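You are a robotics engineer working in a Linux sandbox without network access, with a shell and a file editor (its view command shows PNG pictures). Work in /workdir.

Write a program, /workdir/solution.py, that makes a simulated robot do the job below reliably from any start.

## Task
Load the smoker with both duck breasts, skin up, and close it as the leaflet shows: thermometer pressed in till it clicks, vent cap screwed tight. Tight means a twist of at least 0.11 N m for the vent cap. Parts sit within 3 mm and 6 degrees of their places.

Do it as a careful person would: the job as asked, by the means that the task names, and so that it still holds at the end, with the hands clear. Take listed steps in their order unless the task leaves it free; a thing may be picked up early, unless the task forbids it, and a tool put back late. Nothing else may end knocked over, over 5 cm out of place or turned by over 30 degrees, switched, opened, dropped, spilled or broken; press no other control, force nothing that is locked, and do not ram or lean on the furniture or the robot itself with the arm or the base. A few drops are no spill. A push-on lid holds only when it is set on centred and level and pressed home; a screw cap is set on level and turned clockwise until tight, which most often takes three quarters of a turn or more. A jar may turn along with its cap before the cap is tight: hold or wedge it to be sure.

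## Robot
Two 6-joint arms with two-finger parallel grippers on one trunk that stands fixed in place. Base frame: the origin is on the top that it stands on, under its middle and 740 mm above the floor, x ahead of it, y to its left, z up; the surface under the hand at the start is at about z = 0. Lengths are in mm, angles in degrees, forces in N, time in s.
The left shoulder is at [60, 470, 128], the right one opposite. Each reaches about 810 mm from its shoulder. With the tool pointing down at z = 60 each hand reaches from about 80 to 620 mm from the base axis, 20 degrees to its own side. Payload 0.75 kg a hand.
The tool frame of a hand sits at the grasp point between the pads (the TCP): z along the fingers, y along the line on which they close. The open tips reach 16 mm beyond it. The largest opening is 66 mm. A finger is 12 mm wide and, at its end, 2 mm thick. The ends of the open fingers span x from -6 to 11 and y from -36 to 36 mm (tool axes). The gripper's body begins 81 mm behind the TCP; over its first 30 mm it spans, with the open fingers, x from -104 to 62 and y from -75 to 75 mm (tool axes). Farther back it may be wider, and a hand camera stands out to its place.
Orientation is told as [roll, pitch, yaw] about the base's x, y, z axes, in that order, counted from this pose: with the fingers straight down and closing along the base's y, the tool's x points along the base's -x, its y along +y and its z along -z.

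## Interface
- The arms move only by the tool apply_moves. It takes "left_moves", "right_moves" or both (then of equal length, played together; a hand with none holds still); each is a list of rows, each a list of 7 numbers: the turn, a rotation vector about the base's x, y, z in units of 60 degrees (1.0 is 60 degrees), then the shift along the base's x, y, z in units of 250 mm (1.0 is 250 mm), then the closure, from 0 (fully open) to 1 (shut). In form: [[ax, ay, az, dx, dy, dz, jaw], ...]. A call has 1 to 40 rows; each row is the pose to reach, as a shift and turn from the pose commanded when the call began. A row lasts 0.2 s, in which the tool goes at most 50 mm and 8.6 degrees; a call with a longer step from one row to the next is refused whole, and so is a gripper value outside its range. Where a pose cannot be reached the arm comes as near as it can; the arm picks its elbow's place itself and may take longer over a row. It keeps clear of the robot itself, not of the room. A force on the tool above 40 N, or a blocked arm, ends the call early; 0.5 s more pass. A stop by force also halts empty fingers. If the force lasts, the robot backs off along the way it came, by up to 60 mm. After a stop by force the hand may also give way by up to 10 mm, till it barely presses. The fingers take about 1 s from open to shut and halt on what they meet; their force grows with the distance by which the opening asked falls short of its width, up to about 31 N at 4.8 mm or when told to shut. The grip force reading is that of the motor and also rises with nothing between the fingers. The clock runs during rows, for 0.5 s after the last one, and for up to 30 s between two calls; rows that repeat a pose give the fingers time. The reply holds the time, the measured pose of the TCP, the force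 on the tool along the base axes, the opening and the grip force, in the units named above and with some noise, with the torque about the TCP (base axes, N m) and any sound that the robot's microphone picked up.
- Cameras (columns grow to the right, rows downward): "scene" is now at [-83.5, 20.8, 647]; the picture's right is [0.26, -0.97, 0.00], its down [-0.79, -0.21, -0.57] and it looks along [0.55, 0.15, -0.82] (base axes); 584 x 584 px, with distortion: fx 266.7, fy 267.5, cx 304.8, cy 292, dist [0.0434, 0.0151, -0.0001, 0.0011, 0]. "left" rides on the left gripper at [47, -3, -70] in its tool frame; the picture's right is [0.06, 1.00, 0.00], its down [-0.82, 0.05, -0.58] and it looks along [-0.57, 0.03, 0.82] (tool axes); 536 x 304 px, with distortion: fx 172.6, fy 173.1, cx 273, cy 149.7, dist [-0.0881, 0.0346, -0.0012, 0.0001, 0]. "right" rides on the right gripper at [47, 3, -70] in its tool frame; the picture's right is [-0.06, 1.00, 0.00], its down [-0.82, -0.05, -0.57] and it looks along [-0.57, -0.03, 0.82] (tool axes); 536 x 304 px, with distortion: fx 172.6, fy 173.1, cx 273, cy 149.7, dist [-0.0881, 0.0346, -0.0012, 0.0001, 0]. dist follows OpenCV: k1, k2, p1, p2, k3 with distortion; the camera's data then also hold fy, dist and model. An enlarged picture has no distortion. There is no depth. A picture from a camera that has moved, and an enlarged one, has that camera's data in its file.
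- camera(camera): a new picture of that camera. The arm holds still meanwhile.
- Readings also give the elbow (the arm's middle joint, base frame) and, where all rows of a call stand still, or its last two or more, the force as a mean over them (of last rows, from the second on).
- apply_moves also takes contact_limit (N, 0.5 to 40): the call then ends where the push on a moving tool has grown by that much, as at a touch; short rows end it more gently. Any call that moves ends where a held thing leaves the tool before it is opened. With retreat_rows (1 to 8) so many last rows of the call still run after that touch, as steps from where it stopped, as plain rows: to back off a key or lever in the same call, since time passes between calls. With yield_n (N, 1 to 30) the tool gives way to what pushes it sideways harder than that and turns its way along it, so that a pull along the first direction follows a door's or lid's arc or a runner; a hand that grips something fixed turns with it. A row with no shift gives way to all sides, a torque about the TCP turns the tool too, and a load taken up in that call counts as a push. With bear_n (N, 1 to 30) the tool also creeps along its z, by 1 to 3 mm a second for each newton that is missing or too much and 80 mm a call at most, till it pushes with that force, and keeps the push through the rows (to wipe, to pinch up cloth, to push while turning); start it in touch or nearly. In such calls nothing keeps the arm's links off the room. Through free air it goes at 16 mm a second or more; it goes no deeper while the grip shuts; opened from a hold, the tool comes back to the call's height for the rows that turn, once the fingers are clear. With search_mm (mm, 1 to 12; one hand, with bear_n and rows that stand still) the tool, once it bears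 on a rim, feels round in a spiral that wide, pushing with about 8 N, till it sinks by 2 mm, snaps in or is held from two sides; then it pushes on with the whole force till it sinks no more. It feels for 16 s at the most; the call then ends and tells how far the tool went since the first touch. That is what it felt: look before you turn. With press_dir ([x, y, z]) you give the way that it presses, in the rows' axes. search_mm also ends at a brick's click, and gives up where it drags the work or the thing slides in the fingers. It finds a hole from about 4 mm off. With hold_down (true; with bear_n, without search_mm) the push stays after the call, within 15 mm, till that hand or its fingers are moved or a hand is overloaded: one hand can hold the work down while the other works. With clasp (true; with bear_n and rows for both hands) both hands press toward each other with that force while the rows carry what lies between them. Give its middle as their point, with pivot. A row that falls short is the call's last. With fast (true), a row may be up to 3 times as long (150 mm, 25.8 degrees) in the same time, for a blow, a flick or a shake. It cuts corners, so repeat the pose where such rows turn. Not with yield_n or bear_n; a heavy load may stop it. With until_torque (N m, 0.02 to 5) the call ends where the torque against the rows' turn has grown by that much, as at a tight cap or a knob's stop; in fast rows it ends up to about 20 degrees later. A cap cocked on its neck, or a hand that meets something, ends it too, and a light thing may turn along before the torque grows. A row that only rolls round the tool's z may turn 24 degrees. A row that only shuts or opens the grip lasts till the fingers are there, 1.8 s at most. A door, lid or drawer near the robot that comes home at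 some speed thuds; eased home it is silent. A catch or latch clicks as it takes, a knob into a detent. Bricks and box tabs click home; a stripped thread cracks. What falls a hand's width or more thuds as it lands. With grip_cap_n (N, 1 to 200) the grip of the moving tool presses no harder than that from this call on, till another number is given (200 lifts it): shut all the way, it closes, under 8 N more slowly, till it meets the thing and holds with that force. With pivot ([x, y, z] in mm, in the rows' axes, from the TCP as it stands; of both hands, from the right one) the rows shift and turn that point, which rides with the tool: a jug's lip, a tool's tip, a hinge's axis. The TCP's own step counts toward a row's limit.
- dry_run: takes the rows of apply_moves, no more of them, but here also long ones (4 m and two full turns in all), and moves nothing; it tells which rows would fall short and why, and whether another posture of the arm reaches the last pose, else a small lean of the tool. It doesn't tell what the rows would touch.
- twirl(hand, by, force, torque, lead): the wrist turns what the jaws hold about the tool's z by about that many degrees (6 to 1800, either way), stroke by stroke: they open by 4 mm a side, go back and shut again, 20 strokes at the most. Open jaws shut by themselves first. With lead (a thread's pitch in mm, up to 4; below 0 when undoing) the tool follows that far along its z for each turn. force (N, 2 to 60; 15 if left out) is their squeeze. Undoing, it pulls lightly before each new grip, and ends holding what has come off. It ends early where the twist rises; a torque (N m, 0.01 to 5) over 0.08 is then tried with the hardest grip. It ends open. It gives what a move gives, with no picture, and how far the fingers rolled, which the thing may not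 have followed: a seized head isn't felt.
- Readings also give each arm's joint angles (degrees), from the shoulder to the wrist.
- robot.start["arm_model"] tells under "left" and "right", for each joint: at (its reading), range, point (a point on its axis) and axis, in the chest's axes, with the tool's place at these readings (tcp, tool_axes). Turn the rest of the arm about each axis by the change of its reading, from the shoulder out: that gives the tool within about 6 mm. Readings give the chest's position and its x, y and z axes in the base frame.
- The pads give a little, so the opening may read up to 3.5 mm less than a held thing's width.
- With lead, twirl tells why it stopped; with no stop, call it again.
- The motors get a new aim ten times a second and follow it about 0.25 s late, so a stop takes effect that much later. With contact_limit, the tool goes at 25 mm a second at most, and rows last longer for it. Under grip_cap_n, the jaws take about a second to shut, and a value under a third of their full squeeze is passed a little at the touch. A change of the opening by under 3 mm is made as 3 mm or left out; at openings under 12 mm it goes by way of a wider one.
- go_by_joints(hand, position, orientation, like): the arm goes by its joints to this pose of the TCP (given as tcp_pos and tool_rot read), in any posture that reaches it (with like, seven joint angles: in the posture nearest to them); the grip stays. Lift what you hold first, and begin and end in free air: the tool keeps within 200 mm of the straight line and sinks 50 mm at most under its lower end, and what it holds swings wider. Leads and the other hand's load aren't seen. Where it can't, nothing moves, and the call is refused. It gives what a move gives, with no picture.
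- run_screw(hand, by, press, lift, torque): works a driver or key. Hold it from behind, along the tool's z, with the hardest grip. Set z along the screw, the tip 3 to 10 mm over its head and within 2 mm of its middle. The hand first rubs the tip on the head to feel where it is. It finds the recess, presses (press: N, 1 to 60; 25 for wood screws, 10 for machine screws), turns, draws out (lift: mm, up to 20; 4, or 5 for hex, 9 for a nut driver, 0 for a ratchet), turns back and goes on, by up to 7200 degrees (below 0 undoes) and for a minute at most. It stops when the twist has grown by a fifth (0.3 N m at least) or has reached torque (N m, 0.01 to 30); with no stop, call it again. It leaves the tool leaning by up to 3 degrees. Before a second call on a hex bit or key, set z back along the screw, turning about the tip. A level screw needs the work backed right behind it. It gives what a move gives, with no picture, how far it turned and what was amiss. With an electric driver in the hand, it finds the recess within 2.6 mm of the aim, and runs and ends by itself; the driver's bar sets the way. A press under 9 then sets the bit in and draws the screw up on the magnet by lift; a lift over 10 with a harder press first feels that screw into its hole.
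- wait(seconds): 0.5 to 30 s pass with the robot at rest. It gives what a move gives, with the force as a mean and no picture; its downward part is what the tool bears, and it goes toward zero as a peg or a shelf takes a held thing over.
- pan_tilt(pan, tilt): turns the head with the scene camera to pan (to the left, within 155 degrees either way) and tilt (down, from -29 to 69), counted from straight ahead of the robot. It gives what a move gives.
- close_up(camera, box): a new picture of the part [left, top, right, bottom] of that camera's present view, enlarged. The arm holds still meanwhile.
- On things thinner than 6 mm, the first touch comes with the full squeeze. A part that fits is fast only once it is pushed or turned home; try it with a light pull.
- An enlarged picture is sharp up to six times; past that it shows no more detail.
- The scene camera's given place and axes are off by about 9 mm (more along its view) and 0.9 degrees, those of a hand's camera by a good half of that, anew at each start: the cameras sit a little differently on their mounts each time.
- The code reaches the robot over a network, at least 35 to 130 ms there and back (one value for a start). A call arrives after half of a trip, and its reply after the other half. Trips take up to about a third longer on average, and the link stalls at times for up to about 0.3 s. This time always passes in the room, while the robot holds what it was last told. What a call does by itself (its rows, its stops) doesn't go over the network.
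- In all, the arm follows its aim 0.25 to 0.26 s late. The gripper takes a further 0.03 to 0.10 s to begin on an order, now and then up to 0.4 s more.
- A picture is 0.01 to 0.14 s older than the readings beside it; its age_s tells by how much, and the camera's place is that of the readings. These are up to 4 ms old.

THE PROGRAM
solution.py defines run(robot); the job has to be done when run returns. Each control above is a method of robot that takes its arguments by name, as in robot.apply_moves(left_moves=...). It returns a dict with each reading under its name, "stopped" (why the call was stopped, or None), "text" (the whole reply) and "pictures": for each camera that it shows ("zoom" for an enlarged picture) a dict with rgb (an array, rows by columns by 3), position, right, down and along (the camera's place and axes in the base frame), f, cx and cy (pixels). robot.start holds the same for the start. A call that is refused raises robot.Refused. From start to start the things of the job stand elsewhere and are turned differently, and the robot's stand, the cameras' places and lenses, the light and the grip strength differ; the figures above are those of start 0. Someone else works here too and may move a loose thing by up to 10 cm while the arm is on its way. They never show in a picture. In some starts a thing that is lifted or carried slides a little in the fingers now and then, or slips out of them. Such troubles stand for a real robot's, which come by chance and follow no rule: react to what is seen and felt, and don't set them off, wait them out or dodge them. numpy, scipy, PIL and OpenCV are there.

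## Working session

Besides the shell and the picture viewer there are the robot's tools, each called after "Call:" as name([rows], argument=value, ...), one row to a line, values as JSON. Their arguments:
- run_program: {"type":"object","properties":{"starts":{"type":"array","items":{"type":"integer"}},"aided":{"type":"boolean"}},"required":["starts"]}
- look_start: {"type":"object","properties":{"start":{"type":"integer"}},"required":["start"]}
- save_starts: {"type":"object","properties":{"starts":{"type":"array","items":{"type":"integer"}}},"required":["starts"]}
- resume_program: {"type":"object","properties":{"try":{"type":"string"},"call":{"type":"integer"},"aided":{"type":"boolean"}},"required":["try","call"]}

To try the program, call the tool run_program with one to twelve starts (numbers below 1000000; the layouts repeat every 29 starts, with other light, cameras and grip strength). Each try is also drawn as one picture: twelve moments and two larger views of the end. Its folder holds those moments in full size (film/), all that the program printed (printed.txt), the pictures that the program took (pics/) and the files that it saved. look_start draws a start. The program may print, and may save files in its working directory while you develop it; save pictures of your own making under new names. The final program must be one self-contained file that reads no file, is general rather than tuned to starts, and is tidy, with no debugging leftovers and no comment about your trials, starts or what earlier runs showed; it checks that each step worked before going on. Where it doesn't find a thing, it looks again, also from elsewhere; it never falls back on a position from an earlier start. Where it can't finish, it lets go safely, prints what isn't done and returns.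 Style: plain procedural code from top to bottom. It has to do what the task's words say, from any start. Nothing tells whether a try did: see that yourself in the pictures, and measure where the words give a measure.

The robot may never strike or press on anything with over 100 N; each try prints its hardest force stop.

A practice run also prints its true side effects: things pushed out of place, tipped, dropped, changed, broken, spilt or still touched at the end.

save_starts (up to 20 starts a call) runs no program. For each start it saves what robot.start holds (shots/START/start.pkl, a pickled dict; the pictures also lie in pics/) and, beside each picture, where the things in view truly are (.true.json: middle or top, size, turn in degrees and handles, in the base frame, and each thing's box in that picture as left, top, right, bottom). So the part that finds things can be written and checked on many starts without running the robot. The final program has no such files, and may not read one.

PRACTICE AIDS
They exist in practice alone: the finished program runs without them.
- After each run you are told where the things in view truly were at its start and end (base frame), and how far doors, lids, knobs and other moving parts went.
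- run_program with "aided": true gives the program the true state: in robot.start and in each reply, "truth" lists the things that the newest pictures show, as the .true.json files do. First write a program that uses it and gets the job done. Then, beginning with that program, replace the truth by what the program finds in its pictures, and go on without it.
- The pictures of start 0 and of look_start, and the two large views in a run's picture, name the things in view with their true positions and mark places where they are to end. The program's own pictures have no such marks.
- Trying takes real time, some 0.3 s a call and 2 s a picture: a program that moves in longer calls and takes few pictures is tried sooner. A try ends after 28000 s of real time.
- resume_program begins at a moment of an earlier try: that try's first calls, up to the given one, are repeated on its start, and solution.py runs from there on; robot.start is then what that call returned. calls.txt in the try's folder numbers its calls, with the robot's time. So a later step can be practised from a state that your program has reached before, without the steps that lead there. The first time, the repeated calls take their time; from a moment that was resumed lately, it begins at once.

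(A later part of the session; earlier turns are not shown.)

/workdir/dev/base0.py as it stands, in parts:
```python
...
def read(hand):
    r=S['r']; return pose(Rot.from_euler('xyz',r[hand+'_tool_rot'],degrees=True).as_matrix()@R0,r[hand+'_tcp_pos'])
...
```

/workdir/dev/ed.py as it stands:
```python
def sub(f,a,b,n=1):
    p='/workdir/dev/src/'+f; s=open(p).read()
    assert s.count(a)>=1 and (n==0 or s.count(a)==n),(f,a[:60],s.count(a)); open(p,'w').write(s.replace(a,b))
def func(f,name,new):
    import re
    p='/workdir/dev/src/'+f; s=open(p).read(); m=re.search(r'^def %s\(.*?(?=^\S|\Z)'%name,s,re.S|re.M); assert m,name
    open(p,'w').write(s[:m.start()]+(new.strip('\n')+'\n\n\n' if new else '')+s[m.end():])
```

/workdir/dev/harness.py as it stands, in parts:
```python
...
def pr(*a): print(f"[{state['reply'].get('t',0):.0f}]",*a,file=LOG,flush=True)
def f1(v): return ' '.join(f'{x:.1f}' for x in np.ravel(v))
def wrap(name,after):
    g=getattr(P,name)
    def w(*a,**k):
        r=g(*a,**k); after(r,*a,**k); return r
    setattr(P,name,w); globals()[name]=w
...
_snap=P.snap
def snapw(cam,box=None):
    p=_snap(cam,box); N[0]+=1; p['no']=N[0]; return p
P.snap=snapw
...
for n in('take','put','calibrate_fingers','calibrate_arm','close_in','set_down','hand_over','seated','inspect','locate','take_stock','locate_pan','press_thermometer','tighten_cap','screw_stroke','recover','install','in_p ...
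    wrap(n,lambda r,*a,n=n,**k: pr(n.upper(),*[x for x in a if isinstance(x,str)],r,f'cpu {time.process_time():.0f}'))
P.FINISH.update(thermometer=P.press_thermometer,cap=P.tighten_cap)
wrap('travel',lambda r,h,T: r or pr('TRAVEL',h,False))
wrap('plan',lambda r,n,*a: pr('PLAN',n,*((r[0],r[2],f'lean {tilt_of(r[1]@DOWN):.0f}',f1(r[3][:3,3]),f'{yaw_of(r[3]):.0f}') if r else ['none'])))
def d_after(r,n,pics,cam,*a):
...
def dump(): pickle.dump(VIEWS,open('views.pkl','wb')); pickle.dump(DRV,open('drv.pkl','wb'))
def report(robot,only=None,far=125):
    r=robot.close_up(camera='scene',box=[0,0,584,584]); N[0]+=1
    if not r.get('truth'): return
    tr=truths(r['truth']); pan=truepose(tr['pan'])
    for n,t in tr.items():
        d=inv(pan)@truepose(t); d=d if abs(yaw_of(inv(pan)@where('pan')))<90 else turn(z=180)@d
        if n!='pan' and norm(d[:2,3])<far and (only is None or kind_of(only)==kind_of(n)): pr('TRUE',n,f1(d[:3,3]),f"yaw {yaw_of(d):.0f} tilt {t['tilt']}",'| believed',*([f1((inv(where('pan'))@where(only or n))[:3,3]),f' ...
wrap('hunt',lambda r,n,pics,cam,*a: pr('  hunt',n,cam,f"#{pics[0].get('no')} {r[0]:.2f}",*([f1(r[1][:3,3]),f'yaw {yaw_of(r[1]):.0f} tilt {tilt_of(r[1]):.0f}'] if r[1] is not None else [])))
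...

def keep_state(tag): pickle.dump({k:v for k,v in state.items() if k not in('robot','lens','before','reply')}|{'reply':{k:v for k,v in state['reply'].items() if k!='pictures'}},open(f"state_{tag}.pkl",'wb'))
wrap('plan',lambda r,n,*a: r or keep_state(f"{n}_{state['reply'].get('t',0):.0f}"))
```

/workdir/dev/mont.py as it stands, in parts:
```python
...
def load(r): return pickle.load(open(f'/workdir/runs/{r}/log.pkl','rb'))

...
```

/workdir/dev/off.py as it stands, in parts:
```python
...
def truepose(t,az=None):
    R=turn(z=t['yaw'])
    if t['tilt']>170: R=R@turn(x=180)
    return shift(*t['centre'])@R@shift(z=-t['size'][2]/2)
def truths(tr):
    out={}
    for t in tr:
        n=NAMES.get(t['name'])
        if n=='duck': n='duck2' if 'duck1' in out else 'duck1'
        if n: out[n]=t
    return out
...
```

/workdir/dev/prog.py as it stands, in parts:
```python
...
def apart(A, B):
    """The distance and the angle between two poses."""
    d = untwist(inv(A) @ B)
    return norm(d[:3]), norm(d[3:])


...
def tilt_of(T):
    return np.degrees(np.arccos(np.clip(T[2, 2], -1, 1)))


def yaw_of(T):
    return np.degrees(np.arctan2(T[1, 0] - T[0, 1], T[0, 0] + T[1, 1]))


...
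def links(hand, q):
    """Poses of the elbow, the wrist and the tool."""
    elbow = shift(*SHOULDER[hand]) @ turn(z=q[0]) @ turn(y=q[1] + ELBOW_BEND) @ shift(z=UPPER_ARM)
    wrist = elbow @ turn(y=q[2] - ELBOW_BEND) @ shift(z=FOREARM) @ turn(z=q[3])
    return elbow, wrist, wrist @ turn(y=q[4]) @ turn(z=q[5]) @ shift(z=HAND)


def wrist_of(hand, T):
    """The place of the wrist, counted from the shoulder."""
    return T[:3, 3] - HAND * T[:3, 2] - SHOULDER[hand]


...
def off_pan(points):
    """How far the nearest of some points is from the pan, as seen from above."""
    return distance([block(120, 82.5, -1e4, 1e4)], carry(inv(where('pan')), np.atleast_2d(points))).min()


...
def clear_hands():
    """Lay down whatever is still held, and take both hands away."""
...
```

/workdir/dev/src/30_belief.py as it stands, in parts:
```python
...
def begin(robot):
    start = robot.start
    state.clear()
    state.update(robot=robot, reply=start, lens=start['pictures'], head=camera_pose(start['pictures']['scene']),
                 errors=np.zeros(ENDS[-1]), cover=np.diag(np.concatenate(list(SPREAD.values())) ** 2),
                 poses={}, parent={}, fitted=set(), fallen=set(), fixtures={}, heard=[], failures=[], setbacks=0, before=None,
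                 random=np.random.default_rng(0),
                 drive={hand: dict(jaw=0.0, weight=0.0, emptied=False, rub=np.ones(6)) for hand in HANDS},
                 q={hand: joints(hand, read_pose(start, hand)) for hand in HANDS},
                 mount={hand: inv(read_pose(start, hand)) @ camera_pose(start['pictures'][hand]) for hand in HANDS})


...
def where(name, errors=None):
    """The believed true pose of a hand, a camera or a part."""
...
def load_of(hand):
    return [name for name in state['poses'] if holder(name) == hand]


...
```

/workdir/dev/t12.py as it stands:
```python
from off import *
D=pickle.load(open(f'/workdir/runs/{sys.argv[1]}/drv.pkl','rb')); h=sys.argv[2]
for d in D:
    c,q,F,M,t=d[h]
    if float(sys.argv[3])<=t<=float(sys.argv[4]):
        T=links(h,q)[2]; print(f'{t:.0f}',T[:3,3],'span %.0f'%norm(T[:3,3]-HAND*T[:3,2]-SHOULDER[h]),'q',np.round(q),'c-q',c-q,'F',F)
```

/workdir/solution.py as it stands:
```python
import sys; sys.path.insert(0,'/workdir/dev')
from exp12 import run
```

```bash
cd /workdir/dev; python - <<'E'
s=open('harness.py').read()
s=s.replace("wrap('plan',lambda r,n,*a: pr('PLAN',n,*((r[0],r[2],f'lean {tilt_of(r[1]@DOWN):.0f}',f1(r[3][:3,3]),f'{yaw_of(r[3]):.0f}') if r else ['none'])))",
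"wrap('plan',lambda r,n,*a,**k: pr('PLAN',n,*((r[0],r[2],f'lean {tilt_of(r[1]@DOWN):.0f}',f1(r[3][:3,3]),f'{yaw_of(r[3]):.0f}','span %.0f'%norm(wrist_of(r[0],where(n)@r[1]))) if r else ['none'])))")
s=s.replace("wrap('plan',lambda r,n,*a: r or keep_state","wrap('plan',lambda r,n,*a,**k: r or keep_state")
s=s.replace("p=_snap(cam,box); N[0]+=1; p['no']=N[0]; return p","p=_snap(cam,box); N[0]+=1; p['no']=N[0]; return p")
s=s.replace("def keep_state(tag): pickle.dump({k:v for k,v in state.items() if k not in('robot','lens','before','reply')}|","def keep_state(tag,**more): pickle.dump(more|{k:v for k,v in state.items() if k not in('robot','lens','before','reply')}|")
s+='''
_hunt=P.hunt
def huntw(n,pics,cam,point,radius,former=None):
    keep_state(f"hunt_{n}_{cam}_{pics[0].get('no')}",args=(n,[p.get('no') for p in pics],cam,point,radius,former and [p.get('no') for p in former]))
    return _hunt(n,pics,cam,point,radius,former)
P.hunt=huntw
wrap('draw_in',lambda r,h: pr('DRAW_IN',h,r,state['reply'][h+'_wrist_force'],f1(state['q'][h])))
'''
s=s.replace("    tr=truths(r['truth']); pan=truepose(tr['pan'])\n","    tr=truths(r['truth']); json.dump(r['truth'],open(f'truth_{N[0]}.json','w'))\n    if 'pan' not in tr: return\n    pan=truepose(tr['pan'])\n")
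s=s.replace("""f"yaw {yaw_of(d):.0f} tilt {t['tilt']}",""","""f"yaw {yaw_of(d):.0f} tilt {t['tilt']}",*(['centre',f1(t['centre'])] if far>200 else []),""")
open('harness.py','w').write(s)
E
cat > exp13.py <<'E'
# dev only: opens the jaws on purpose in mid carry to practise the recovery
from harness import *
import harness,traceback
START=int(os.getcwd().split('start')[-1]); rng=np.random.default_rng(START)
SETS=[dict(cup=2,puck=2,tray=1),dict(tray=0,rack=1,duck1=2,duck2=2),dict(lid=1,thermometer=2,cap=2)]
DROPS=dict(SETS[START%3]); ARM=[None]
if os.path.exists('/workdir/dev/sets.json'): DROPS=json.load(open('/workdir/dev/sets.json')).get(str(START),DROPS)
_travel,_send=P.travel,P.send
def travel(h,T):
    L=load_of(h); ARM[0]=L[0] if L and DROPS.get(L[0],0)>0 and apart(where(h),T)[0]>60 else None
    r=_travel(h,T); ARM[0]=None; return r
def send(h,aims,step=40.0,**k):
    n=ARM[0]
    if not n or len(aims)<4: return _send(h,aims,step,**k)
    ARM[0]=None; DROPS[n]-=1; d=state['drive'][h]
    near=[i for i,q in enumerate(aims) if off_pan(links(h,q)[2][:3,3])<25]
    i=int(rng.choice(near[:4])) if near and rng.random()<.5 else int(rng.integers(len(aims))); i=min(i,len(aims)-1)
    R=state['robot']; real=R.apply_moves
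    class Prox:
        def __getattr__(s,a): return getattr(R,a)
        def apply_moves(s,**kw):
            rows=kw[h+'_moves']
            for r in rows[-2:]: r[6]=0.0
            rows.append(list(rows[-1])); return real(**kw)
    if i>3 and not _send(h,aims[:i-3],step): return False
    state['robot']=Prox(); _send(h,aims[max(i-3,0):i+1],step); state['robot']=R
    pr('  STOP FORCED left the tool',n,f1(where(h)[:3,3]))
    _send(h,[d['command']]*2); d['emptied']=True
    return False
P.travel,P.send=travel,send
_install,_recover=P.install,P.recover
def install(n):
    if n not in DROPS: return True
    if not _install(n): P.clear_hands()
    return True
def recover(n):
    r=_recover(n); report(state['robot'],n,1e4); return r and state['setbacks']<7
P.install,P.recover=install,recover
def run(robot):
    if type(robot).__name__!='Mock': wrap('seated',lambda r,*a: report(robot,a[0]))
    try: P.run(robot); report(robot)
    except Exception: pr(traceback.format_exc())
    pr('END',sorted(state['fitted']),f'cpu {time.process_time():.0f}'); dump()
E
python mock.py exp12 2 6 9 2>&1 | cut -c1-300; grep PLAN /tmp/mock_start99/log.txt | grep -v duck | tail -8; python mock.py exp13 1 2>&1 | cut -c1-600
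```

```text
The smoker is loaded and closed.
== 2 430s 528c cpu 16 cup:l0 puc:l0 tra:l8 rac:l8 duc:l8 duc:r32 lid:r0 >170,0 lid:l8 the:r164 the:l32 >98,0 cap:r16 >110,0 cap:l8
The smoker is loaded and closed.
== 6 397s 502c cpu 14 cup:l0 puc:l0 tra:l0 rac:l0 duc:l24 duc:r0 >140,0 duc:l0 lid:l40 the:r164 the:l24 >98,0 cap:l16
The smoker is loaded and closed.
== 9 363s 526c cpu 11 cup:l0 puc:l0 tra:l0 rac:l0 duc:l16 duc:r16 >110,0 duc:l16 lid:l40 the:r32 cap:l0
[112] PLAN rack left seat lean 0 0.0 0.0 33.8 0 span 434
[121] PLAN rack left seat lean 0 0.0 0.0 33.8 0 span 444
[224] PLAN lid left seat lean 40 0.0 0.0 87.5 0 span 541
[235] PLAN lid left seat lean 40 0.0 0.0 87.5 0 span 545
[252] PLAN thermometer right seat lean 32 98.5 0.0 -15.5 -15 span 248
[263] PLAN thermometer right seat lean 32 98.5 0.0 -15.5 -15 span 273
[302] PLAN cap left seat lean 0 -88.3 0.0 15.5 165 span 495
[310] PLAN cap left seat lean 0 -88.3 0.0 15.5 165 span 502
The smoker is loaded and closed.
== 1 185s 293c cpu 33 cup:l8 [TRAVEL left False] [PUT cup False] cup:l0 puc:l8 [TRAVEL left False] [PUT puck False] puc:l8 [TRAVEL left False] [PUT puck False] tra:l8 [TRAVEL left False] [PUT tray False] tra:l16
```

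```bash
cd /workdir; printf "import sys; sys.path.insert(0,'/workdir/dev')\nfrom exp13 import run\n" > solution.py
```

```text
(no output)
```

Call:
run_program(starts=[290,291,292,293,294,295,296,297,298,299,300,301], aided=true)

```text
start 290: the program ran to its end; ended at 146 s after 174 calls; force stops 2, the hardest at 40 N; side effects: sm lid is still touched; picture: runs/027_start290/film.png
truly, at the start (base frame, mm): smoker pan middle [319.0, 218.0, 47.0], turned -89.0 degrees; steel cup middle [227.0, 439.0, 17.0], turned -53.0 degrees; oak chip puck middle [381.0, 404.0, 19.0], turned 178.0 degrees; drip tray middle [239.0, 620.0, 20.0], turned 90.0 degrees; wire rack middle [460.0, 610.0, 37.0], turned -90.0 degrees; duck breast middle [132.0, -14.0, 13.0], turned 147.0 degrees; duck breast middle [280.0, -155.0, 22.0], turned -93.0 degrees; smoker lid middle [443.0, -90.0, 29.0], turned -90.0 degrees; dial thermometer middle [238.0, -226.0, 34.0], turned -90.0 degrees; vent cap middle [314.0, 14.0, 18.0], turned -3.0 degrees; blue tea towel middle [324.0, -389.0, 27.0], its own corners [[218.0, -320.0, 1.0], [353.0, -393.0, 1.0], [464.0, -375.0, 4.0], [229.0, -360.0, 38.0]], 15% lying open; rack board middle [373.0, 565.0, 5.0], turned -90.0 degrees; smoker leaflet middle [643.0, 220.0, 133.0], turned -90.0 degrees; duck board middle [373.0, -110.0, 22.0], turned -90.0 degrees
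truly, at the end (base frame, mm): smoker pan middle [319.0, 218.0, 47.0], turned -89.0 degrees; steel cup middle [227.0, 439.0, 17.0], turned -53.0 degrees; oak chip puck middle [381.0, 404.0, 19.0], turned 178.0 degrees; drip tray middle [239.0, 620.0, 20.0], turned 90.0 degrees; wire rack middle [460.0, 610.0, 37.0], turned -90.0 degrees; duck breast middle [132.0, -14.0, 13.0], turned 147.0 degrees; duck breast middle [280.0, -155.0, 22.0], turned -93.0 degrees; smoker lid middle [176.0, 232.0, 522.0], turned -91.0 degrees; dial thermometer middle [238.0, -226.0, 34.0], turned -90.0 degrees; vent cap middle [314.0, 14.0, 18.0], turned -3.0 degrees; blue tea towel middle [324.0, -389.0, 27.0], its own corners [[218.0, -320.0, 1.0], [353.0, -393.0, 1.0], [464.0, -375.0, 4.0], [229.0, -360.0, 38.0]], 15% lying open
/workdir/dev/prog.py:1198: RuntimeWarning: invalid value encountered in sqrt
  allowed = np.clip(radius, 120, np.sqrt(span ** 2 - wrist[2] ** 2))

start 291: the program ran to its end; ended at 542 s after 566 calls; force stops 0; side effects: none; picture: runs/027_start291/film.png
truly, at the start (base frame, mm): smoker pan middle [324.0, 10.0, 47.0], turned 161.0 degrees; steel cup middle [270.0, 220.0, 17.0], turned 68.0 degrees; oak chip puck middle [444.0, 218.0, 19.0], turned 156.0 degrees; drip tray middle [277.0, 409.0, 20.0], turned -87.0 degrees; wire rack middle [441.0, 419.0, 37.0], turned -87.0 degrees; duck breast middle [239.0, -270.0, 22.0], turned -91.0 degrees; duck breast middle [270.0, -363.0, 22.0], turned -90.0 degrees; smoker lid middle [430.0, -290.0, 29.0], turned -87.0 degrees; dial thermometer middle [257.0, -439.0, 35.0], turned -87.0 degrees; vent cap middle [217.0, -205.0, 18.0], turned 34.0 degrees; duck board middle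 [361.0, -314.0, 22.0], turned -87.0 degrees; rack board middle [357.0, 369.0, 5.0], turned -87.0 degrees; smoker leaflet middle [641.0, 5.0, 133.0], turned -91.0 degrees
truly, at the end (base frame, mm): smoker pan middle [324.0, 10.0, 47.0], turned 161.0 degrees; steel cup middle [323.0, 10.0, 12.0], turned 102.0 degrees; oak chip puck middle [358.0, 113.0, 24.0], turned -85.0 degrees; drip tray middle [323.0, 8.0, 41.0], turned 161.0 degrees; wire rack middle [441.0, 419.0, 37.0], turned -87.0 degrees; duck breast middle [239.0, -270.0, 22.0], turned -91.0 degrees; duck breast middle [270.0, -363.0, 22.0], turned -90.0 degrees; smoker lid middle [430.0, -290.0, 29.0], turned -87.0 degrees; dial thermometer middle [257.0, -439.0, 35.0], turned -87.0 degrees; vent cap middle [217.0, -205.0, 18.0], turned 34.0 degrees; blue tea towel middle [324.0, -589.0, 27.0], its own corners [[218.0, -519.0, 1.0], [353.0, -593.0, 1.0], [464.0, -575.0, 4.0], [230.0, -560.0, 38.0]], 15% lying open; rack board middle [357.0, 369.0, 5.0], turned -87.0 degrees; duck board middle [361.0, -314.0, 22.0], turned -87.0 degrees
The smoker is loaded and closed.

start 292: the program ran to its end; ended at 815 s after 614 calls; force stops 0; side effects: none; picture: runs/027_start292/film.png
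truly, at the start (base frame, mm): smoker pan middle [386.0, 74.0, 47.0], turned -90.0 degrees; steel cup middle [263.0, 285.0, 17.0], turned -90.0 degrees; oak chip puck middle [457.0, 293.0, 19.0], turned -101.0 degrees; drip tray middle [295.0, 460.0, 20.0], turned -90.0 degrees; wire rack middle [460.0, 460.0, 37.0], turned -90.0 degrees; duck breast middle [100.0, -114.0, 13.0], turned 0.0 degrees; duck breast middle [280.0, -305.0, 22.0], turned -93.0 degrees; smoker lid middle [493.0, -291.0, 29.0], turned 13.0 degrees; dial thermometer middle [296.0, -470.0, 27.0], turned -130.0 degrees; vent cap middle [134.0, -333.0, 9.0], turned 116.0 degrees; duck board middle [373.0, -260.0, 22.0], turned -90.0 degrees; smoker leaflet middle [651.0, 86.0, 133.0], turned -90.0 degrees; rack board middle [373.0, 415.0, 5.0], turned -90.0 degrees
truly, at the end (base frame, mm): smoker pan middle [386.0, 74.0, 47.0], turned -90.0 degrees; steel cup middle [263.0, 285.0, 17.0], turned -90.0 degrees; oak chip puck middle [457.0, 293.0, 19.0], turned -101.0 degrees; drip tray middle [387.0, 74.0, 41.0], turned -89.0 degrees; wire rack middle [386.0, 74.0, 62.0], turned -89.0 degrees; duck breast middle [385.0, 124.0, 75.0], turned 89.0 degrees; duck breast middle [370.0, -92.0, 19.0], turned -110.0 degrees; smoker lid middle [493.0, -291.0, 29.0], turned 13.0 degrees; dial thermometer middle [296.0, -470.0, 27.0], turned -130.0 degrees; vent cap middle [134.0, -333.0, 9.0], turned 116.0 degrees; blue tea towel middle [324.0, -539.0, 26.0], its own corners [[218.0, -470.0, 1.0], [353.0, -544.0, 1.0], [463.0, -526.0, 4.0], [229.0, -509.0, 37.0]], 15% lying open; rack board middle [373.0, 415.0, 5.0], turned -90.0 degrees; duck board middle [373.0, -260.0, 22.0], turned -90.0 degrees
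The smoker is loaded and closed.

start 293: the program ran to its end; ended at 939 s after 859 calls; force stops 0; side effects: none; picture: runs/027_start293/film.png
truly, at the start (base frame, mm): smoker pan middle [348.0, 236.0, 47.0], turned -160.0 degrees; steel cup middle [263.0, 435.0, 17.0], turned -90.0 degrees; oak chip puck middle [458.0, 437.0, 19.0], turned -20.0 degrees; drip tray middle [242.0, 627.0, 20.0], turned -11.0 degrees; wire rack middle [460.0, 610.0, 37.0], turned -90.0 degrees; duck breast middle [309.0, -28.0, 22.0], turned -171.0 degrees; duck breast middle [280.0, -155.0, 22.0], turned -93.0 degrees; smoker lid middle [443.0, -90.0, 29.0], turned -90.0 degrees; dial thermometer middle [263.0, -230.0, 35.0], turned -90.0 degrees; vent cap middle [182.0, -33.0, 9.0], turned 52.0 degrees; blue tea towel middle [324.0, -389.0, 27.0], its own corners [[218.0, -320.0, 1.0], [353.0, -393.0, 1.0], [464.0, -375.0, 4.0], [229.0, -360.0, 38.0]], 15% lying open; rack board middle [373.0, 565.0, 5.0], turned -90.0 degrees; smoker leaflet middle [648.0, 229.0, 133.0], turned -89.0 degrees; duck board middle [373.0, -110.0, 22.0], turned -90.0 degrees
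truly, at the end (base frame, mm): smoker pan middle [348.0, 236.0, 47.0], turned -160.0 degrees; steel cup middle [263.0, 435.0, 17.0], turned -90.0 degrees; oak chip puck middle [458.0, 437.0, 19.0], turned -20.0 degrees; drip tray middle [242.0, 627.0, 20.0], turned -11.0 degrees; wire rack middle [460.0, 610.0, 37.0], turned -90.0 degrees; duck breast middle [309.0, -28.0, 22.0], turned -171.0 degrees; duck breast middle [346.0, -185.0, 22.0], turned -93.0 degrees; smoker lid middle [348.0, 235.0, 107.0], turned 20.0 degrees; dial thermometer middle [394.0, -131.0, 22.0], turned 127.0 degrees; vent cap middle [238.0, 145.0, 16.0], turned -101.0 degrees; blue tea towel middle [324.0, -389.0, 27.0], its own corners [[218.0, -320.0, 1.0], [353.0, -393.0, 1.0], [464.0, -375.0, 4.0], [229.0, -360.0, 38.0]], 15% lying open; rack board middle [373.0, 565.0, 5.0], turned -90.0 degrees
The smoker is loaded and closed.

start 294: the program ran to its end; ended at 516 s after 532 calls; force stops 1, the hardest at 57 N; side effects: none; picture: runs/027_start294/film.png
truly, at the start (base frame, mm): smoker pan middle [333.0, 65.0, 47.0], turned -155.0 degrees; steel cup middle [294.0, 300.0, 17.0], turned -89.0 degrees; oak chip puck middle [431.0, 294.0, 19.0], turned -98.0 degrees; drip tray middle [296.0, 476.0, 20.0], turned -93.0 degrees; wire rack middle [460.0, 460.0, 37.0], turned -90.0 degrees; duck breast middle [199.0, -296.0, 19.0], turned -73.0 degrees; duck breast middle [315.0, -337.0, 22.0], turned 6.0 degrees; smoker lid middle [443.0, -249.0, 29.0], turned -89.0 degrees; dial thermometer middle [233.0, -377.0, 22.0], turned -16.0 degrees; vent cap middle [260.0, -122.0, 18.0], turned -74.0 degrees; duck board middle [374.0, -270.0, 22.0], turned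 -89.0 degrees; smoker leaflet middle [646.0, 106.0, 133.0], turned -90.0 degrees; rack board middle [373.0, 415.0, 5.0], turned -90.0 degrees
truly, at the end (base frame, mm): smoker pan middle [338.0, 56.0, 47.0], turned -158.0 degrees; steel cup middle [339.0, 57.0, 12.0], turned -118.0 degrees; drip tray middle [339.0, 54.0, 41.0], turned -158.0 degrees; wire rack middle [460.0, 460.0, 37.0], turned -90.0 degrees; duck breast middle [199.0, -296.0, 19.0], turned -73.0 degrees; duck breast middle [315.0, -337.0, 22.0], turned 6.0 degrees; smoker lid middle [443.0, -249.0, 29.0], turned -89.0 degrees; dial thermometer middle [233.0, -377.0, 22.0], turned -16.0 degrees; vent cap middle [260.0, -122.0, 18.0], turned -74.0 degrees; blue tea towel middle [324.0, -539.0, 27.0], its own corners [[218.0, -469.0, 1.0], [353.0, -543.0, 1.0], [464.0, -525.0, 4.0], [230.0, -510.0, 38.0]], 15% lying open; rack board middle [373.0, 415.0, 5.0], turned -90.0 degrees; duck board middle [374.0, -270.0, 22.0], turned -89.0 degrees
The smoker is loaded and closed.

start 295: the program ran to its end; ended at 562 s after 499 calls; force stops 0; side effects: none; picture: runs/027_start295/film.png
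truly, at the start (base frame, mm): smoker pan middle [324.0, -90.0, 47.0], turned -1.0 degrees; steel cup middle [386.0, 205.0, 17.0], turned -172.0 degrees; oak chip puck middle [181.0, 180.0, 19.0], turned 92.0 degrees; drip tray middle [245.0, 360.0, 20.0], turned -90.0 degrees; wire rack middle [410.0, 360.0, 37.0], turned -90.0 degrees; duck breast middle [151.0, -226.0, 20.0], turned 85.0 degrees; duck breast middle [265.0, -447.0, 22.0], turned -1.0 degrees; smoker lid middle [451.0, -389.0, 29.0], turned -102.0 degrees; dial thermometer middle [280.0, -314.0, 22.0], turned 96.0 degrees; vent cap middle [20.0, -275.0, 9.0], turned 73.0 degrees; duck board middle [323.0, -360.0, 22.0], turned -90.0 degrees; smoker leaflet middle [593.0, -24.0, 133.0], turned -91.0 degrees; rack board middle [323.0, 315.0, 5.0], turned -90.0 degrees
truly, at the end (base frame, mm): smoker pan middle [324.0, -90.0, 47.0], turned -1.0 degrees; steel cup middle [386.0, 205.0, 17.0], turned -172.0 degrees; oak chip puck middle [181.0, 180.0, 19.0], turned 92.0 degrees; drip tray middle [326.0, -89.0, 41.0], turned 179.0 degrees; wire rack middle [323.0, -89.0, 62.0], turned -1.0 degrees; duck breast middle [373.0, -90.0, 75.0], turned 178.0 degrees; duck breast middle [273.0, -90.0, 75.0], turned -3.0 degrees; smoker lid middle [451.0, -389.0, 29.0], turned -102.0 degrees; dial thermometer middle [348.0, -406.0, 32.0], turned 145.0 degrees; vent cap middle [20.0, -275.0, 9.0], turned 73.0 degrees; duck board middle [323.0, -360.0, 22.0], turned -90.0 degrees; blue tea towel middle [274.0, -639.0, 27.0], its own corners [[168.0, -570.0, 1.0], [303.0, -643.0, 1.0], [414.0, -625.0, 4.0], [179.0, -610.0, 38.0]], 15% lying open; rack board middle [323.0, 315.0, 5.0], turned -90.0 degrees
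The smoker is loaded and closed.

start 296: the program ran to its end; ended at 144 s after 190 calls; force stops 2, the hardest at 40 N; side effects: sm lid is still touched; picture: runs/027_start296/film.png
truly, at the start (base frame, mm): smoker pan middle [337.0, 217.0, 47.0], turned -145.0 degrees; steel cup middle [220.0, 425.0, 17.0], turned 9.0 degrees; oak chip puck middle [455.0, 449.0, 19.0], turned 50.0 degrees; drip tray middle [252.0, 629.0, 20.0], turned -60.0 degrees; wire rack middle [460.0, 610.0, 37.0], turned -90.0 degrees; duck breast middle [280.0, -65.0, 22.0], turned -85.0 degrees; duck breast middle [172.0, -174.0, 18.0], turned 101.0 degrees; smoker lid middle [443.0, -90.0, 29.0], turned -90.0 degrees; dial thermometer middle [349.0, -321.0, 25.0], turned 169.0 degrees; vent cap middle [73.0, -58.0, 9.0], turned 63.0 degrees; blue tea towel middle [324.0, -389.0, 27.0], its own corners [[218.0, -320.0, 1.0], [353.0, -393.0, 1.0], [464.0, -375.0, 4.0], [229.0, -360.0, 38.0]], 15% lying open; rack board middle [373.0, 565.0, 5.0], turned -90.0 degrees; duck board middle [373.0, -110.0, 22.0], turned -90.0 degrees
truly, at the end (base frame, mm): smoker pan middle [337.0, 217.0, 47.0], turned -145.0 degrees; steel cup middle [220.0, 425.0, 17.0], turned 9.0 degrees; oak chip puck middle [455.0, 449.0, 19.0], turned 50.0 degrees; drip tray middle [252.0, 629.0, 20.0], turned -60.0 degrees; wire rack middle [460.0, 610.0, 37.0], turned -90.0 degrees; duck breast middle [280.0, -65.0, 22.0], turned -85.0 degrees; duck breast middle [172.0, -174.0, 18.0], turned 101.0 degrees; smoker lid middle [165.0, 321.0, 508.0], turned -87.0 degrees; dial thermometer middle [349.0, -321.0, 25.0], turned 169.0 degrees; vent cap middle [73.0, -58.0,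 9.0], turned 63.0 degrees; blue tea towel middle [324.0, -389.0, 27.0], its own corners [[218.0, -320.0, 1.0], [353.0, -393.0, 1.0], [464.0, -375.0, 4.0], [229.0, -360.0, 38.0]], 15% lying open
/workdir/dev/prog.py:1198: RuntimeWarning: invalid value encountered in sqrt
  allowed = np.clip(radius, 120, np.sqrt(span ** 2 - wrist[2] ** 2))

start 297: the program ran to its end; ended at 367 s after 400 calls; force stops 0; side effects: none; picture: runs/027_start297/film.png
truly, at the start (base frame, mm): smoker pan middle [352.0, 121.0, 47.0], turned -156.0 degrees; steel cup middle [227.0, 335.0, 17.0], turned 62.0 degrees; oak chip puck middle [414.0, 305.0, 19.0], turned -158.0 degrees; drip tray middle [295.0, 510.0, 20.0], turned -90.0 degrees; wire rack middle [460.0, 510.0, 37.0], turned -90.0 degrees; duck breast middle [146.0, -105.0, 13.0], turned -169.0 degrees; duck breast middle [133.0, -290.0, 13.0], turned -24.0 degrees; smoker lid middle [523.0, -221.0, 29.0], turned 8.0 degrees; dial thermometer middle [349.0, -216.0, 22.0], turned -44.0 degrees; vent cap middle [325.0, -151.0, 18.0], turned -158.0 degrees; duck board middle [373.0, -210.0, 22.0], turned -90.0 degrees; rack board middle [373.0, 465.0, 5.0], turned -90.0 degrees; smoker leaflet middle [648.0, 131.0, 133.0], turned -90.0 degrees
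truly, at the end (base frame, mm): smoker pan middle [352.0, 121.0, 47.0], turned -156.0 degrees; steel cup middle [353.0, 120.0, 12.0], turned 56.0 degrees; oak chip puck middle [352.0, 119.0, 19.0], turned -176.0 degrees; drip tray middle [353.0, 121.0, 41.0], turned -155.0 degrees; wire rack middle [460.0, 510.0, 37.0], turned -90.0 degrees; duck breast middle [146.0, -105.0, 13.0], turned -169.0 degrees; duck breast middle [133.0, -290.0, 13.0], turned -24.0 degrees; smoker lid middle [523.0, -221.0, 29.0], turned 8.0 degrees; dial thermometer middle [349.0, -216.0, 22.0], turned -44.0 degrees; vent cap middle [325.0, -151.0, 18.0], turned -158.0 degrees; blue tea towel middle [324.0, -489.0, 27.0], its own corners [[218.0, -420.0, 1.0], [353.0, -493.0, 1.0], [464.0, -475.0, 4.0], [229.0, -460.0, 38.0]], 15% lying open; rack board middle [373.0, 465.0, 5.0], turned -90.0 degrees; duck board middle [373.0, -210.0, 22.0], turned -90.0 degrees
The smoker is loaded and closed.

start 298: the program ran to its end; ended at 1237 s after 1249 calls; force stops 1, the hardest at 40 N; side effects: none; picture: runs/027_start298/film.png
truly, at the start (base frame, mm): smoker pan middle [313.0, 39.0, 47.0], turned 23.0 degrees; steel cup middle [263.0, 235.0, 17.0], turned -90.0 degrees; oak chip puck middle [341.0, 227.0, 19.0], turned -65.0 degrees; drip tray middle [295.0, 410.0, 20.0], turned -90.0 degrees; wire rack middle [460.0, 410.0, 37.0], turned -90.0 degrees; duck breast middle [256.0, -272.0, 22.0], turned -84.0 degrees; duck breast middle [258.0, -362.0, 22.0], turned -92.0 degrees; smoker lid middle [420.0, -294.0, 29.0], turned -89.0 degrees; dial thermometer middle [242.0, -437.0, 35.0], turned -89.0 degrees; vent cap middle [297.0, -182.0, 18.0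], turned 67.0 degrees; rack board middle [373.0, 365.0, 5.0], turned -90.0 degrees; duck board middle [350.0, -315.0, 22.0], turned -89.0 degrees; smoker leaflet middle [643.0, 17.0, 133.0], turned -90.0 degrees
truly, at the end (base frame, mm): smoker pan middle [320.0, 47.0, 47.0], turned 21.0 degrees; steel cup middle [263.0, 235.0, 17.0], turned -90.0 degrees; oak chip puck middle [339.0, 223.0, 19.0], turned -65.0 degrees; drip tray middle [321.0, 48.0, 41.0], turned -159.0 degrees; wire rack middle [320.0, 49.0, 63.0], turned -159.0 degrees; duck breast middle [189.0, -306.0, 21.0], turned 89.0 degrees; duck breast middle [306.0, -9.0, 47.0], turned 113.0 degrees; smoker lid middle [420.0, -294.0, 29.0], turned -89.0 degrees; dial thermometer middle [241.0, -437.0, 35.0], turned -83.0 degrees; vent cap middle [299.0, -180.0, 18.0], turned 68.0 degrees; blue tea towel middle [324.0, -589.0, 27.0], its own corners [[218.0, -519.0, 1.0], [353.0, -593.0, 1.0], [464.0, -575.0, 4.0], [230.0, -560.0, 38.0]], 15% lying open; rack board middle [373.0, 365.0, 5.0], turned -90.0 degrees; duck board middle [350.0, -315.0, 22.0], turned -89.0 degrees
The smoker is loaded and closed.

start 299: the program ran to its end; ended at 201 s after 218 calls; force stops 4, the hardest at 40 N; side effects: sm lid is still touched; picture: runs/027_start299/film.png
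truly, at the start (base frame, mm): smoker pan middle [317.0, 215.0, 47.0], turned -89.0 degrees; steel cup middle [281.0, 417.0, 17.0], turned -108.0 degrees; oak chip puck middle [376.0, 437.0, 19.0], turned -89.0 degrees; drip tray middle [237.0, 628.0, 20.0], turned 88.0 degrees; wire rack middle [442.0, 623.0, 37.0], turned -88.0 degrees; duck breast middle [245.0, -62.0, 22.0], turned 82.0 degrees; duck breast middle [279.0, -155.0, 22.0], turned -91.0 degrees; smoker lid middle [439.0, -83.0, 29.0], turned -88.0 degrees; dial thermometer middle [265.0, -231.0, 35.0], turned -88.0 degrees; vent cap middle [217.0, 12.0, 18.0], turned 33.0 degrees; blue tea towel middle [324.0, -389.0, 27.0], its own corners [[218.0, -320.0, 1.0], [353.0, -393.0, 1.0], [464.0, -375.0, 4.0], [229.0, -360.0, 38.0]], 15% lying open; rack board middle [357.0, 574.0, 5.0], turned -88.0 degrees; duck board middle [370.0, -106.0, 22.0], turned -88.0 degrees; smoker leaflet middle [648.0, 266.0, 133.0], turned -91.0 degrees
truly, at the end (base frame, mm): smoker pan middle [317.0, 215.0, 47.0], turned -89.0 degrees; steel cup middle [281.0, 417.0, 17.0], turned -108.0 degrees; oak chip puck middle [376.0, 437.0, 19.0], turned -89.0 degrees; drip tray middle [237.0, 628.0, 20.0], turned 88.0 degrees; wire rack middle [442.0, 623.0, 37.0], turned -88.0 degrees; duck breast middle [245.0, -62.0, 22.0], turned 82.0 degrees; duck breast middle [279.0, -155.0, 22.0], turned -91.0 degrees; smoker lid middle [233.0, 365.0, 524.0], turned -62.0 degrees; dial thermometer middle [265.0, -231.0, 35.0], turned -88.0 degrees; vent cap middle [217.0, 12.0, 18.0], turned 33.0 degrees; blue tea towel middle [324.0, -389.0, 27.0], its own corners [[218.0, -320.0, 1.0], [353.0, -393.0, 1.0], [464.0, -375.0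, 4.0], [229.0, -360.0, 38.0]], 15% lying open
/workdir/dev/prog.py:1198: RuntimeWarning: invalid value encountered in sqrt
  allowed = np.clip(radius, 120, np.sqrt(span ** 2 - wrist[2] ** 2))

start 300: the program ran to its end; ended at 1223 s after 1209 calls; force stops 0; side effects: none; picture: runs/027_start300/film.png
truly, at the start (base frame, mm): smoker pan middle [315.0, -21.0, 47.0], turned 168.0 degrees; steel cup middle [253.0, 178.0, 13.0], turned -173.0 degrees; oak chip puck middle [423.0, 189.0, 15.0], turned 125.0 degrees; drip tray middle [293.0, 410.0, 20.0], turned -90.0 degrees; wire rack middle [458.0, 411.0, 37.0], turned -90.0 degrees; duck breast middle [268.0, -267.0, 22.0], turned -82.0 degrees; duck breast middle [272.0, -357.0, 22.0], turned -90.0 degrees; smoker lid middle [432.0, -283.0, 29.0], turned -87.0 degrees; dial thermometer middle [260.0, -433.0, 35.0], turned -87.0 degrees; vent cap middle [271.0, -204.0, 18.0], turned 104.0 degrees; duck board middle [363.0, -307.0, 22.0], turned -87.0 degrees; smoker leaflet middle [643.0, 20.0, 133.0], turned -90.0 degrees; rack board middle [371.0, 366.0, 5.0], turned -90.0 degrees
truly, at the end (base frame, mm): smoker pan middle [316.0, -21.0, 47.0], turned 168.0 degrees; steel cup middle [315.0, -22.0, 12.0], turned -112.0 degrees; oak chip puck middle [262.0, 37.0, 28.0], turned -170.0 degrees; drip tray middle [107.0, 176.0, 15.0], turned 31.0 degrees; wire rack middle [458.0, 411.0, 37.0], turned -90.0 degrees; duck breast middle [268.0, -267.0, 22.0], turned -82.0 degrees; duck breast middle [272.0, -357.0, 22.0], turned -90.0 degrees; smoker lid middle [432.0, -283.0, 29.0], turned -87.0 degrees; dial thermometer middle [260.0, -433.0, 35.0], turned -87.0 degrees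; vent cap middle [271.0, -204.0, 18.0], turned 104.0 degrees; blue tea towel middle [324.0, -589.0, 27.0], its own corners [[218.0, -519.0, 1.0], [353.0, -593.0, 1.0], [464.0, -575.0, 4.0], [230.0, -560.0, 38.0]], 15% lying open; rack board middle [371.0, 366.0, 5.0], turned -90.0 degrees; duck board middle [363.0, -307.0, 22.0], turned -87.0 degrees
The smoker is loaded and closed.

start 301: the program ran to its end; ended at 909 s after 893 calls; force stops 0; side effects: none; picture: runs/027_start301/film.png
truly, at the start (base frame, mm): smoker pan middle [332.0, 19.0, 47.0], turned -46.0 degrees; steel cup middle [266.0, 243.0, 17.0], turned -90.0 degrees; oak chip puck middle [385.0, 259.0, 19.0], turned -32.0 degrees; drip tray middle [296.0, 418.0, 20.0], turned -90.0 degrees; wire rack middle [461.0, 420.0, 37.0], turned -90.0 degrees; duck breast middle [271.0, -267.0, 22.0], turned -84.0 degrees; duck breast middle [232.0, -358.0, 22.0], turned 81.0 degrees; smoker lid middle [435.0, -289.0, 29.0], turned -89.0 degrees; dial thermometer middle [257.0, -432.0, 35.0], turned -89.0 degrees; vent cap middle [138.0, -223.0, 9.0], turned 18.0 degrees; duck board middle [365.0, -311.0, 22.0], turned -89.0 degrees; smoker leaflet middle [651.0, 9.0, 133.0], turned -90.0 degrees; rack board middle [374.0, 374.0, 5.0], turned -90.0 degrees; blue tea towel middle [324.0, -589.0, 27.0], its own corners [[218.0, -520.0, 1.0], [353.0, -593.0, 1.0], [464.0, -575.0, 4.0], [229.0, -560.0, 38.0]], 15% lying open
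truly, at the end (base frame, mm): smoker pan middle [332.0, 19.0, 47.0], turned -46.0 degrees; steel cup middle [266.0, 243.0, 17.0], turned -90.0 degrees; oak chip puck middle [385.0, 259.0, 19.0], turned -32.0 degrees; drip tray middle [332.0, 18.0, 41.0], turned 134.0 degrees; wire rack middle [332.0, 19.0, 62.0], turned 134.0 degrees; duck breast middle [296.0, 54.0, 75.0], turned -48.0 degrees; duck breast middle [360.0, -25.0, 74.0], turned 136.0 degrees; smoker lid middle [435.0, -290.0, 29.0], turned -89.0 degrees; dial thermometer middle [257.0, -432.0, 35.0], turned -89.0 degrees; vent cap middle [138.0, -223.0, 9.0], turned 18.0 degrees; blue tea towel middle [324.0, -589.0, 27.0], its own corners [[218.0, -520.0, 1.0], [353.0, -593.0, 1.0], [464.0, -575.0, 4.0], [229.0, -560.0, 38.0]], 15% lying open; rack board middle [374.0, 374.0, 5.0], turned -90.0 degrees; duck board middle [365.0, -311.0, 22.0], turned -89.0 degrees
```

```bash
cd /workdir/dev; for s in 290 296 299; do echo == $s; grep -v 'see#\|  off\|  jaw\|detect' ../runs/027_start$s/log.txt | grep -A22 'PLAN lid' | grep -v '^ *[~^]\|File\|r=g' | cut -c1-140 | head -24; done; python t12.py 027_start290 left 75 110
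```

```text
== 290
[60] PLAN lid left seat lean 48 0.0 0.0 87.5 0 span 543
[74] CLOSE_IN lid left True cpu 20
[78] TAKE lid left True cpu 20
[78] PLAN lid left seat lean 46 0.0 0.0 87.5 0 span 542
[82]   STOP stopped in row 5 (left hand): the arm was blocked; the commanded pose is now the measured one
[82] TRAVEL left False
[82] PUT lid False cpu 22
[86]   STOP stopped in row 6 (left hand): the arm was blocked; the commanded pose is now the measured one
[86] TRAVEL left False
[86] LOCATE_PAN True cpu 23
[86] TAKE_STOCK lid True cpu 25
[86] RECOVER lid True cpu 25
[86] TRUE lid 300.0 111.8 55.5 yaw -0 tilt 10 centre 436.0 -80.0 75.0 | believed 295.5 110.9 50.0 tilt 10
[86] PLAN lid left seat lean 46 0.0 0.0 87.5 180 span 567
[95]   STOP stopped in row 6 (left hand): the arm was blocked; the commanded pose is now the measured one
[95] DRAW_IN left False [2.9, -3.5, 0.4] -50.8 46.1 50.0 -20.4 54.1 28.2
[95] TRAVEL left False
[95] PUT lid False cpu 27
[98]   STOP stopped in row 4 (left hand): the arm was blocked; the commanded pose is now the measured one
[98] DRAW_IN left False [4.8, -5.4, 0.9] -50.9 45.9 42.8 -18.8 63.7 24.0
[98] TRAVEL left False
[98] LOCATE_PAN True cpu 28
[98] TAKE_STOCK lid True cpu 31
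[98] RECOVER lid True cpu 31
== 296
[56] PLAN lid left seat lean 40 0.0 0.0 87.5 0 span 549
[67] CLOSE_IN lid left True cpu 18
[71] TAKE lid left True cpu 18
[71] PLAN lid left seat lean 40 0.0 0.0 87.5 0 span 553
[75]   STOP stopped in row 4 (left hand): the force on the tool passed its limit at 40 N (the readings are from after the stop); the command
[75] TRAVEL left False
[75] PUT lid False cpu 20
[78]   STOP stopped in row 4 (left hand): the arm was blocked; the commanded pose is now the measured one
[78] TRAVEL left False
[78] LOCATE_PAN True cpu 21
[78] TAKE_STOCK lid True cpu 23
[78] RECOVER lid True cpu 23
[78] TRUE lid -90.6 -296.7 38.5 yaw -125 tilt 3 centre 433.0 -78.0 58.0 | believed -88.6 -293.2 35.1 tilt 9
[78] PLAN lid left seat lean 40 0.0 0.0 87.5 180 span 566
[85]   STOP stopped in row 6 (left hand): the arm was blocked; the commanded pose is now the measured one
[85] TRAVEL left False
[85] PUT lid False cpu 25
[89]   STOP stopped in row 4 (left hand): the arm was blocked; the commanded pose is now the measured one
[89] DRAW_IN left False [4.0, -5.6, 0.6] -54.2 46.6 44.2 -5.1 65.5 5.3
[89] TRAVEL left False
[89] LOCATE_PAN True cpu 26
[89] TAKE_STOCK lid True cpu 28
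[89] RECOVER lid True cpu 28
[89] TRUE lid -91.5 -275.3 71.5 yaw -125 tilt 11 centre 420.0 -61.0 91.0 | believed -90.1 -270.0 70.1 tilt 16
== 299
[60] PLAN lid left seat lean 40 0.0 0.0 87.5 0 span 536
[74] CLOSE_IN lid left True cpu 21
[78] TAKE lid left True cpu 21
[78] PLAN lid left seat lean 39 0.0 0.0 87.5 0 span 542
[80]   STOP FORCED left the tool lid 436.3 -72.3 121.9
[82] TRAVEL left False
[82] PUT lid False cpu 22
[92] LOCATE_PAN True cpu 22
[92]   hunt lid scene #52 0.76 436.6 -72.5 7.5 yaw -87 tilt 0
[92] TAKE_STOCK lid True cpu 44
[92] RECOVER lid True cpu 44
[92] TRUE lid 295.0 113.9 9.5 yaw 2 tilt 0 centre 436.0 -78.0 29.0 | believed 294.4 117.3 7.7 tilt 0
[121] INSPECT lid True cpu 45
[121] LOCATE lid True cpu 45
[121] PLAN lid left seat lean 40 0.0 0.0 87.5 0 span 531
[136] CLOSE_IN lid left True cpu 47
[140] TAKE lid left True cpu 47
[140] PLAN lid left seat lean 39 0.0 0.0 87.5 0 span 537
[144]   STOP stopped in row 6 (left hand): the arm was blocked; the commanded pose is now the measured one
[144] TRAVEL left False
[144] PUT lid False cpu 49
[148]   STOP stopped in row 5 (left hand): the force on the tool passed its limit at 40 N (the readings are from after the stop); the comman
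[148] TRAVEL left False
[148] LOCATE_PAN True cpu 49
76 [440.4 -87.9  39.9] span 537 q [-51.  47.  67. -40.  26.  55.] c-q [-0.1 -3.   0.1 -0.5 -0.1  0.2] F [8.0, -8.9, 0.2]
78 [439.  -85.7  42.9] span 540 q [-51.  46.  65. -36.  29.  50.] c-q [-0.  -6.3 -1.1 -0.6  0.1  0.2] F [6.8, -8.4, -17.0]
82 [437.2 -82.7  63.4] span 554 q [-51.  46.  59. -27.  39.  38.] c-q [  4.6 -28.2  30.1 -12.4  -5.8  17.2] F [-7.1, 9.9, -4.0]
84 [439.7 -86.8  86.4] span 562 q [-51.  46.  55. -24.  43.  35.] c-q [ 0.1 -5.6  0.4 -0.3  0.1  0.3] F [7.9, -9.6, -15.8]
86 [435.1 -80.9  87.3] span 565 q [-51.  46.  53. -23.  47.  32.] c-q [ 73.1 -80.1  81.  -18.   39.2  69.1] F [-5.2, 6.1, -3.4]
95 [431.  -74.6  98.2] span 572 q [-51.  46.  50. -20.  54.  28.] c-q [ -0.  -20.3   1.3   1.5   9.9  -3.8] F [2.9, -3.5, 0.4]
97 [432.3 -79.2 129.8] span 580 q [-51.  46.  45. -20.  58.  26.] c-q [ 0.1 -4.6 -0.4  0.2  0.9 -0.4] F [4.4, -5.5, -12.0]
98 [425.1 -70.1 133.2] span 583 q [-51.  46.  43. -19.  64.  24.] c-q [  0.  -25.4  -0.2   1.5  16.4  -5.7] F [4.8, -5.4, 0.9]
108 [416.6 -61.7 140.2] span 586 q [-51.  46.  40. -18.  70.  22.] c-q [ -0.  -26.4   0.2   1.2  17.1  -5.8] F [-6.1, 8.3, -4.8]
```

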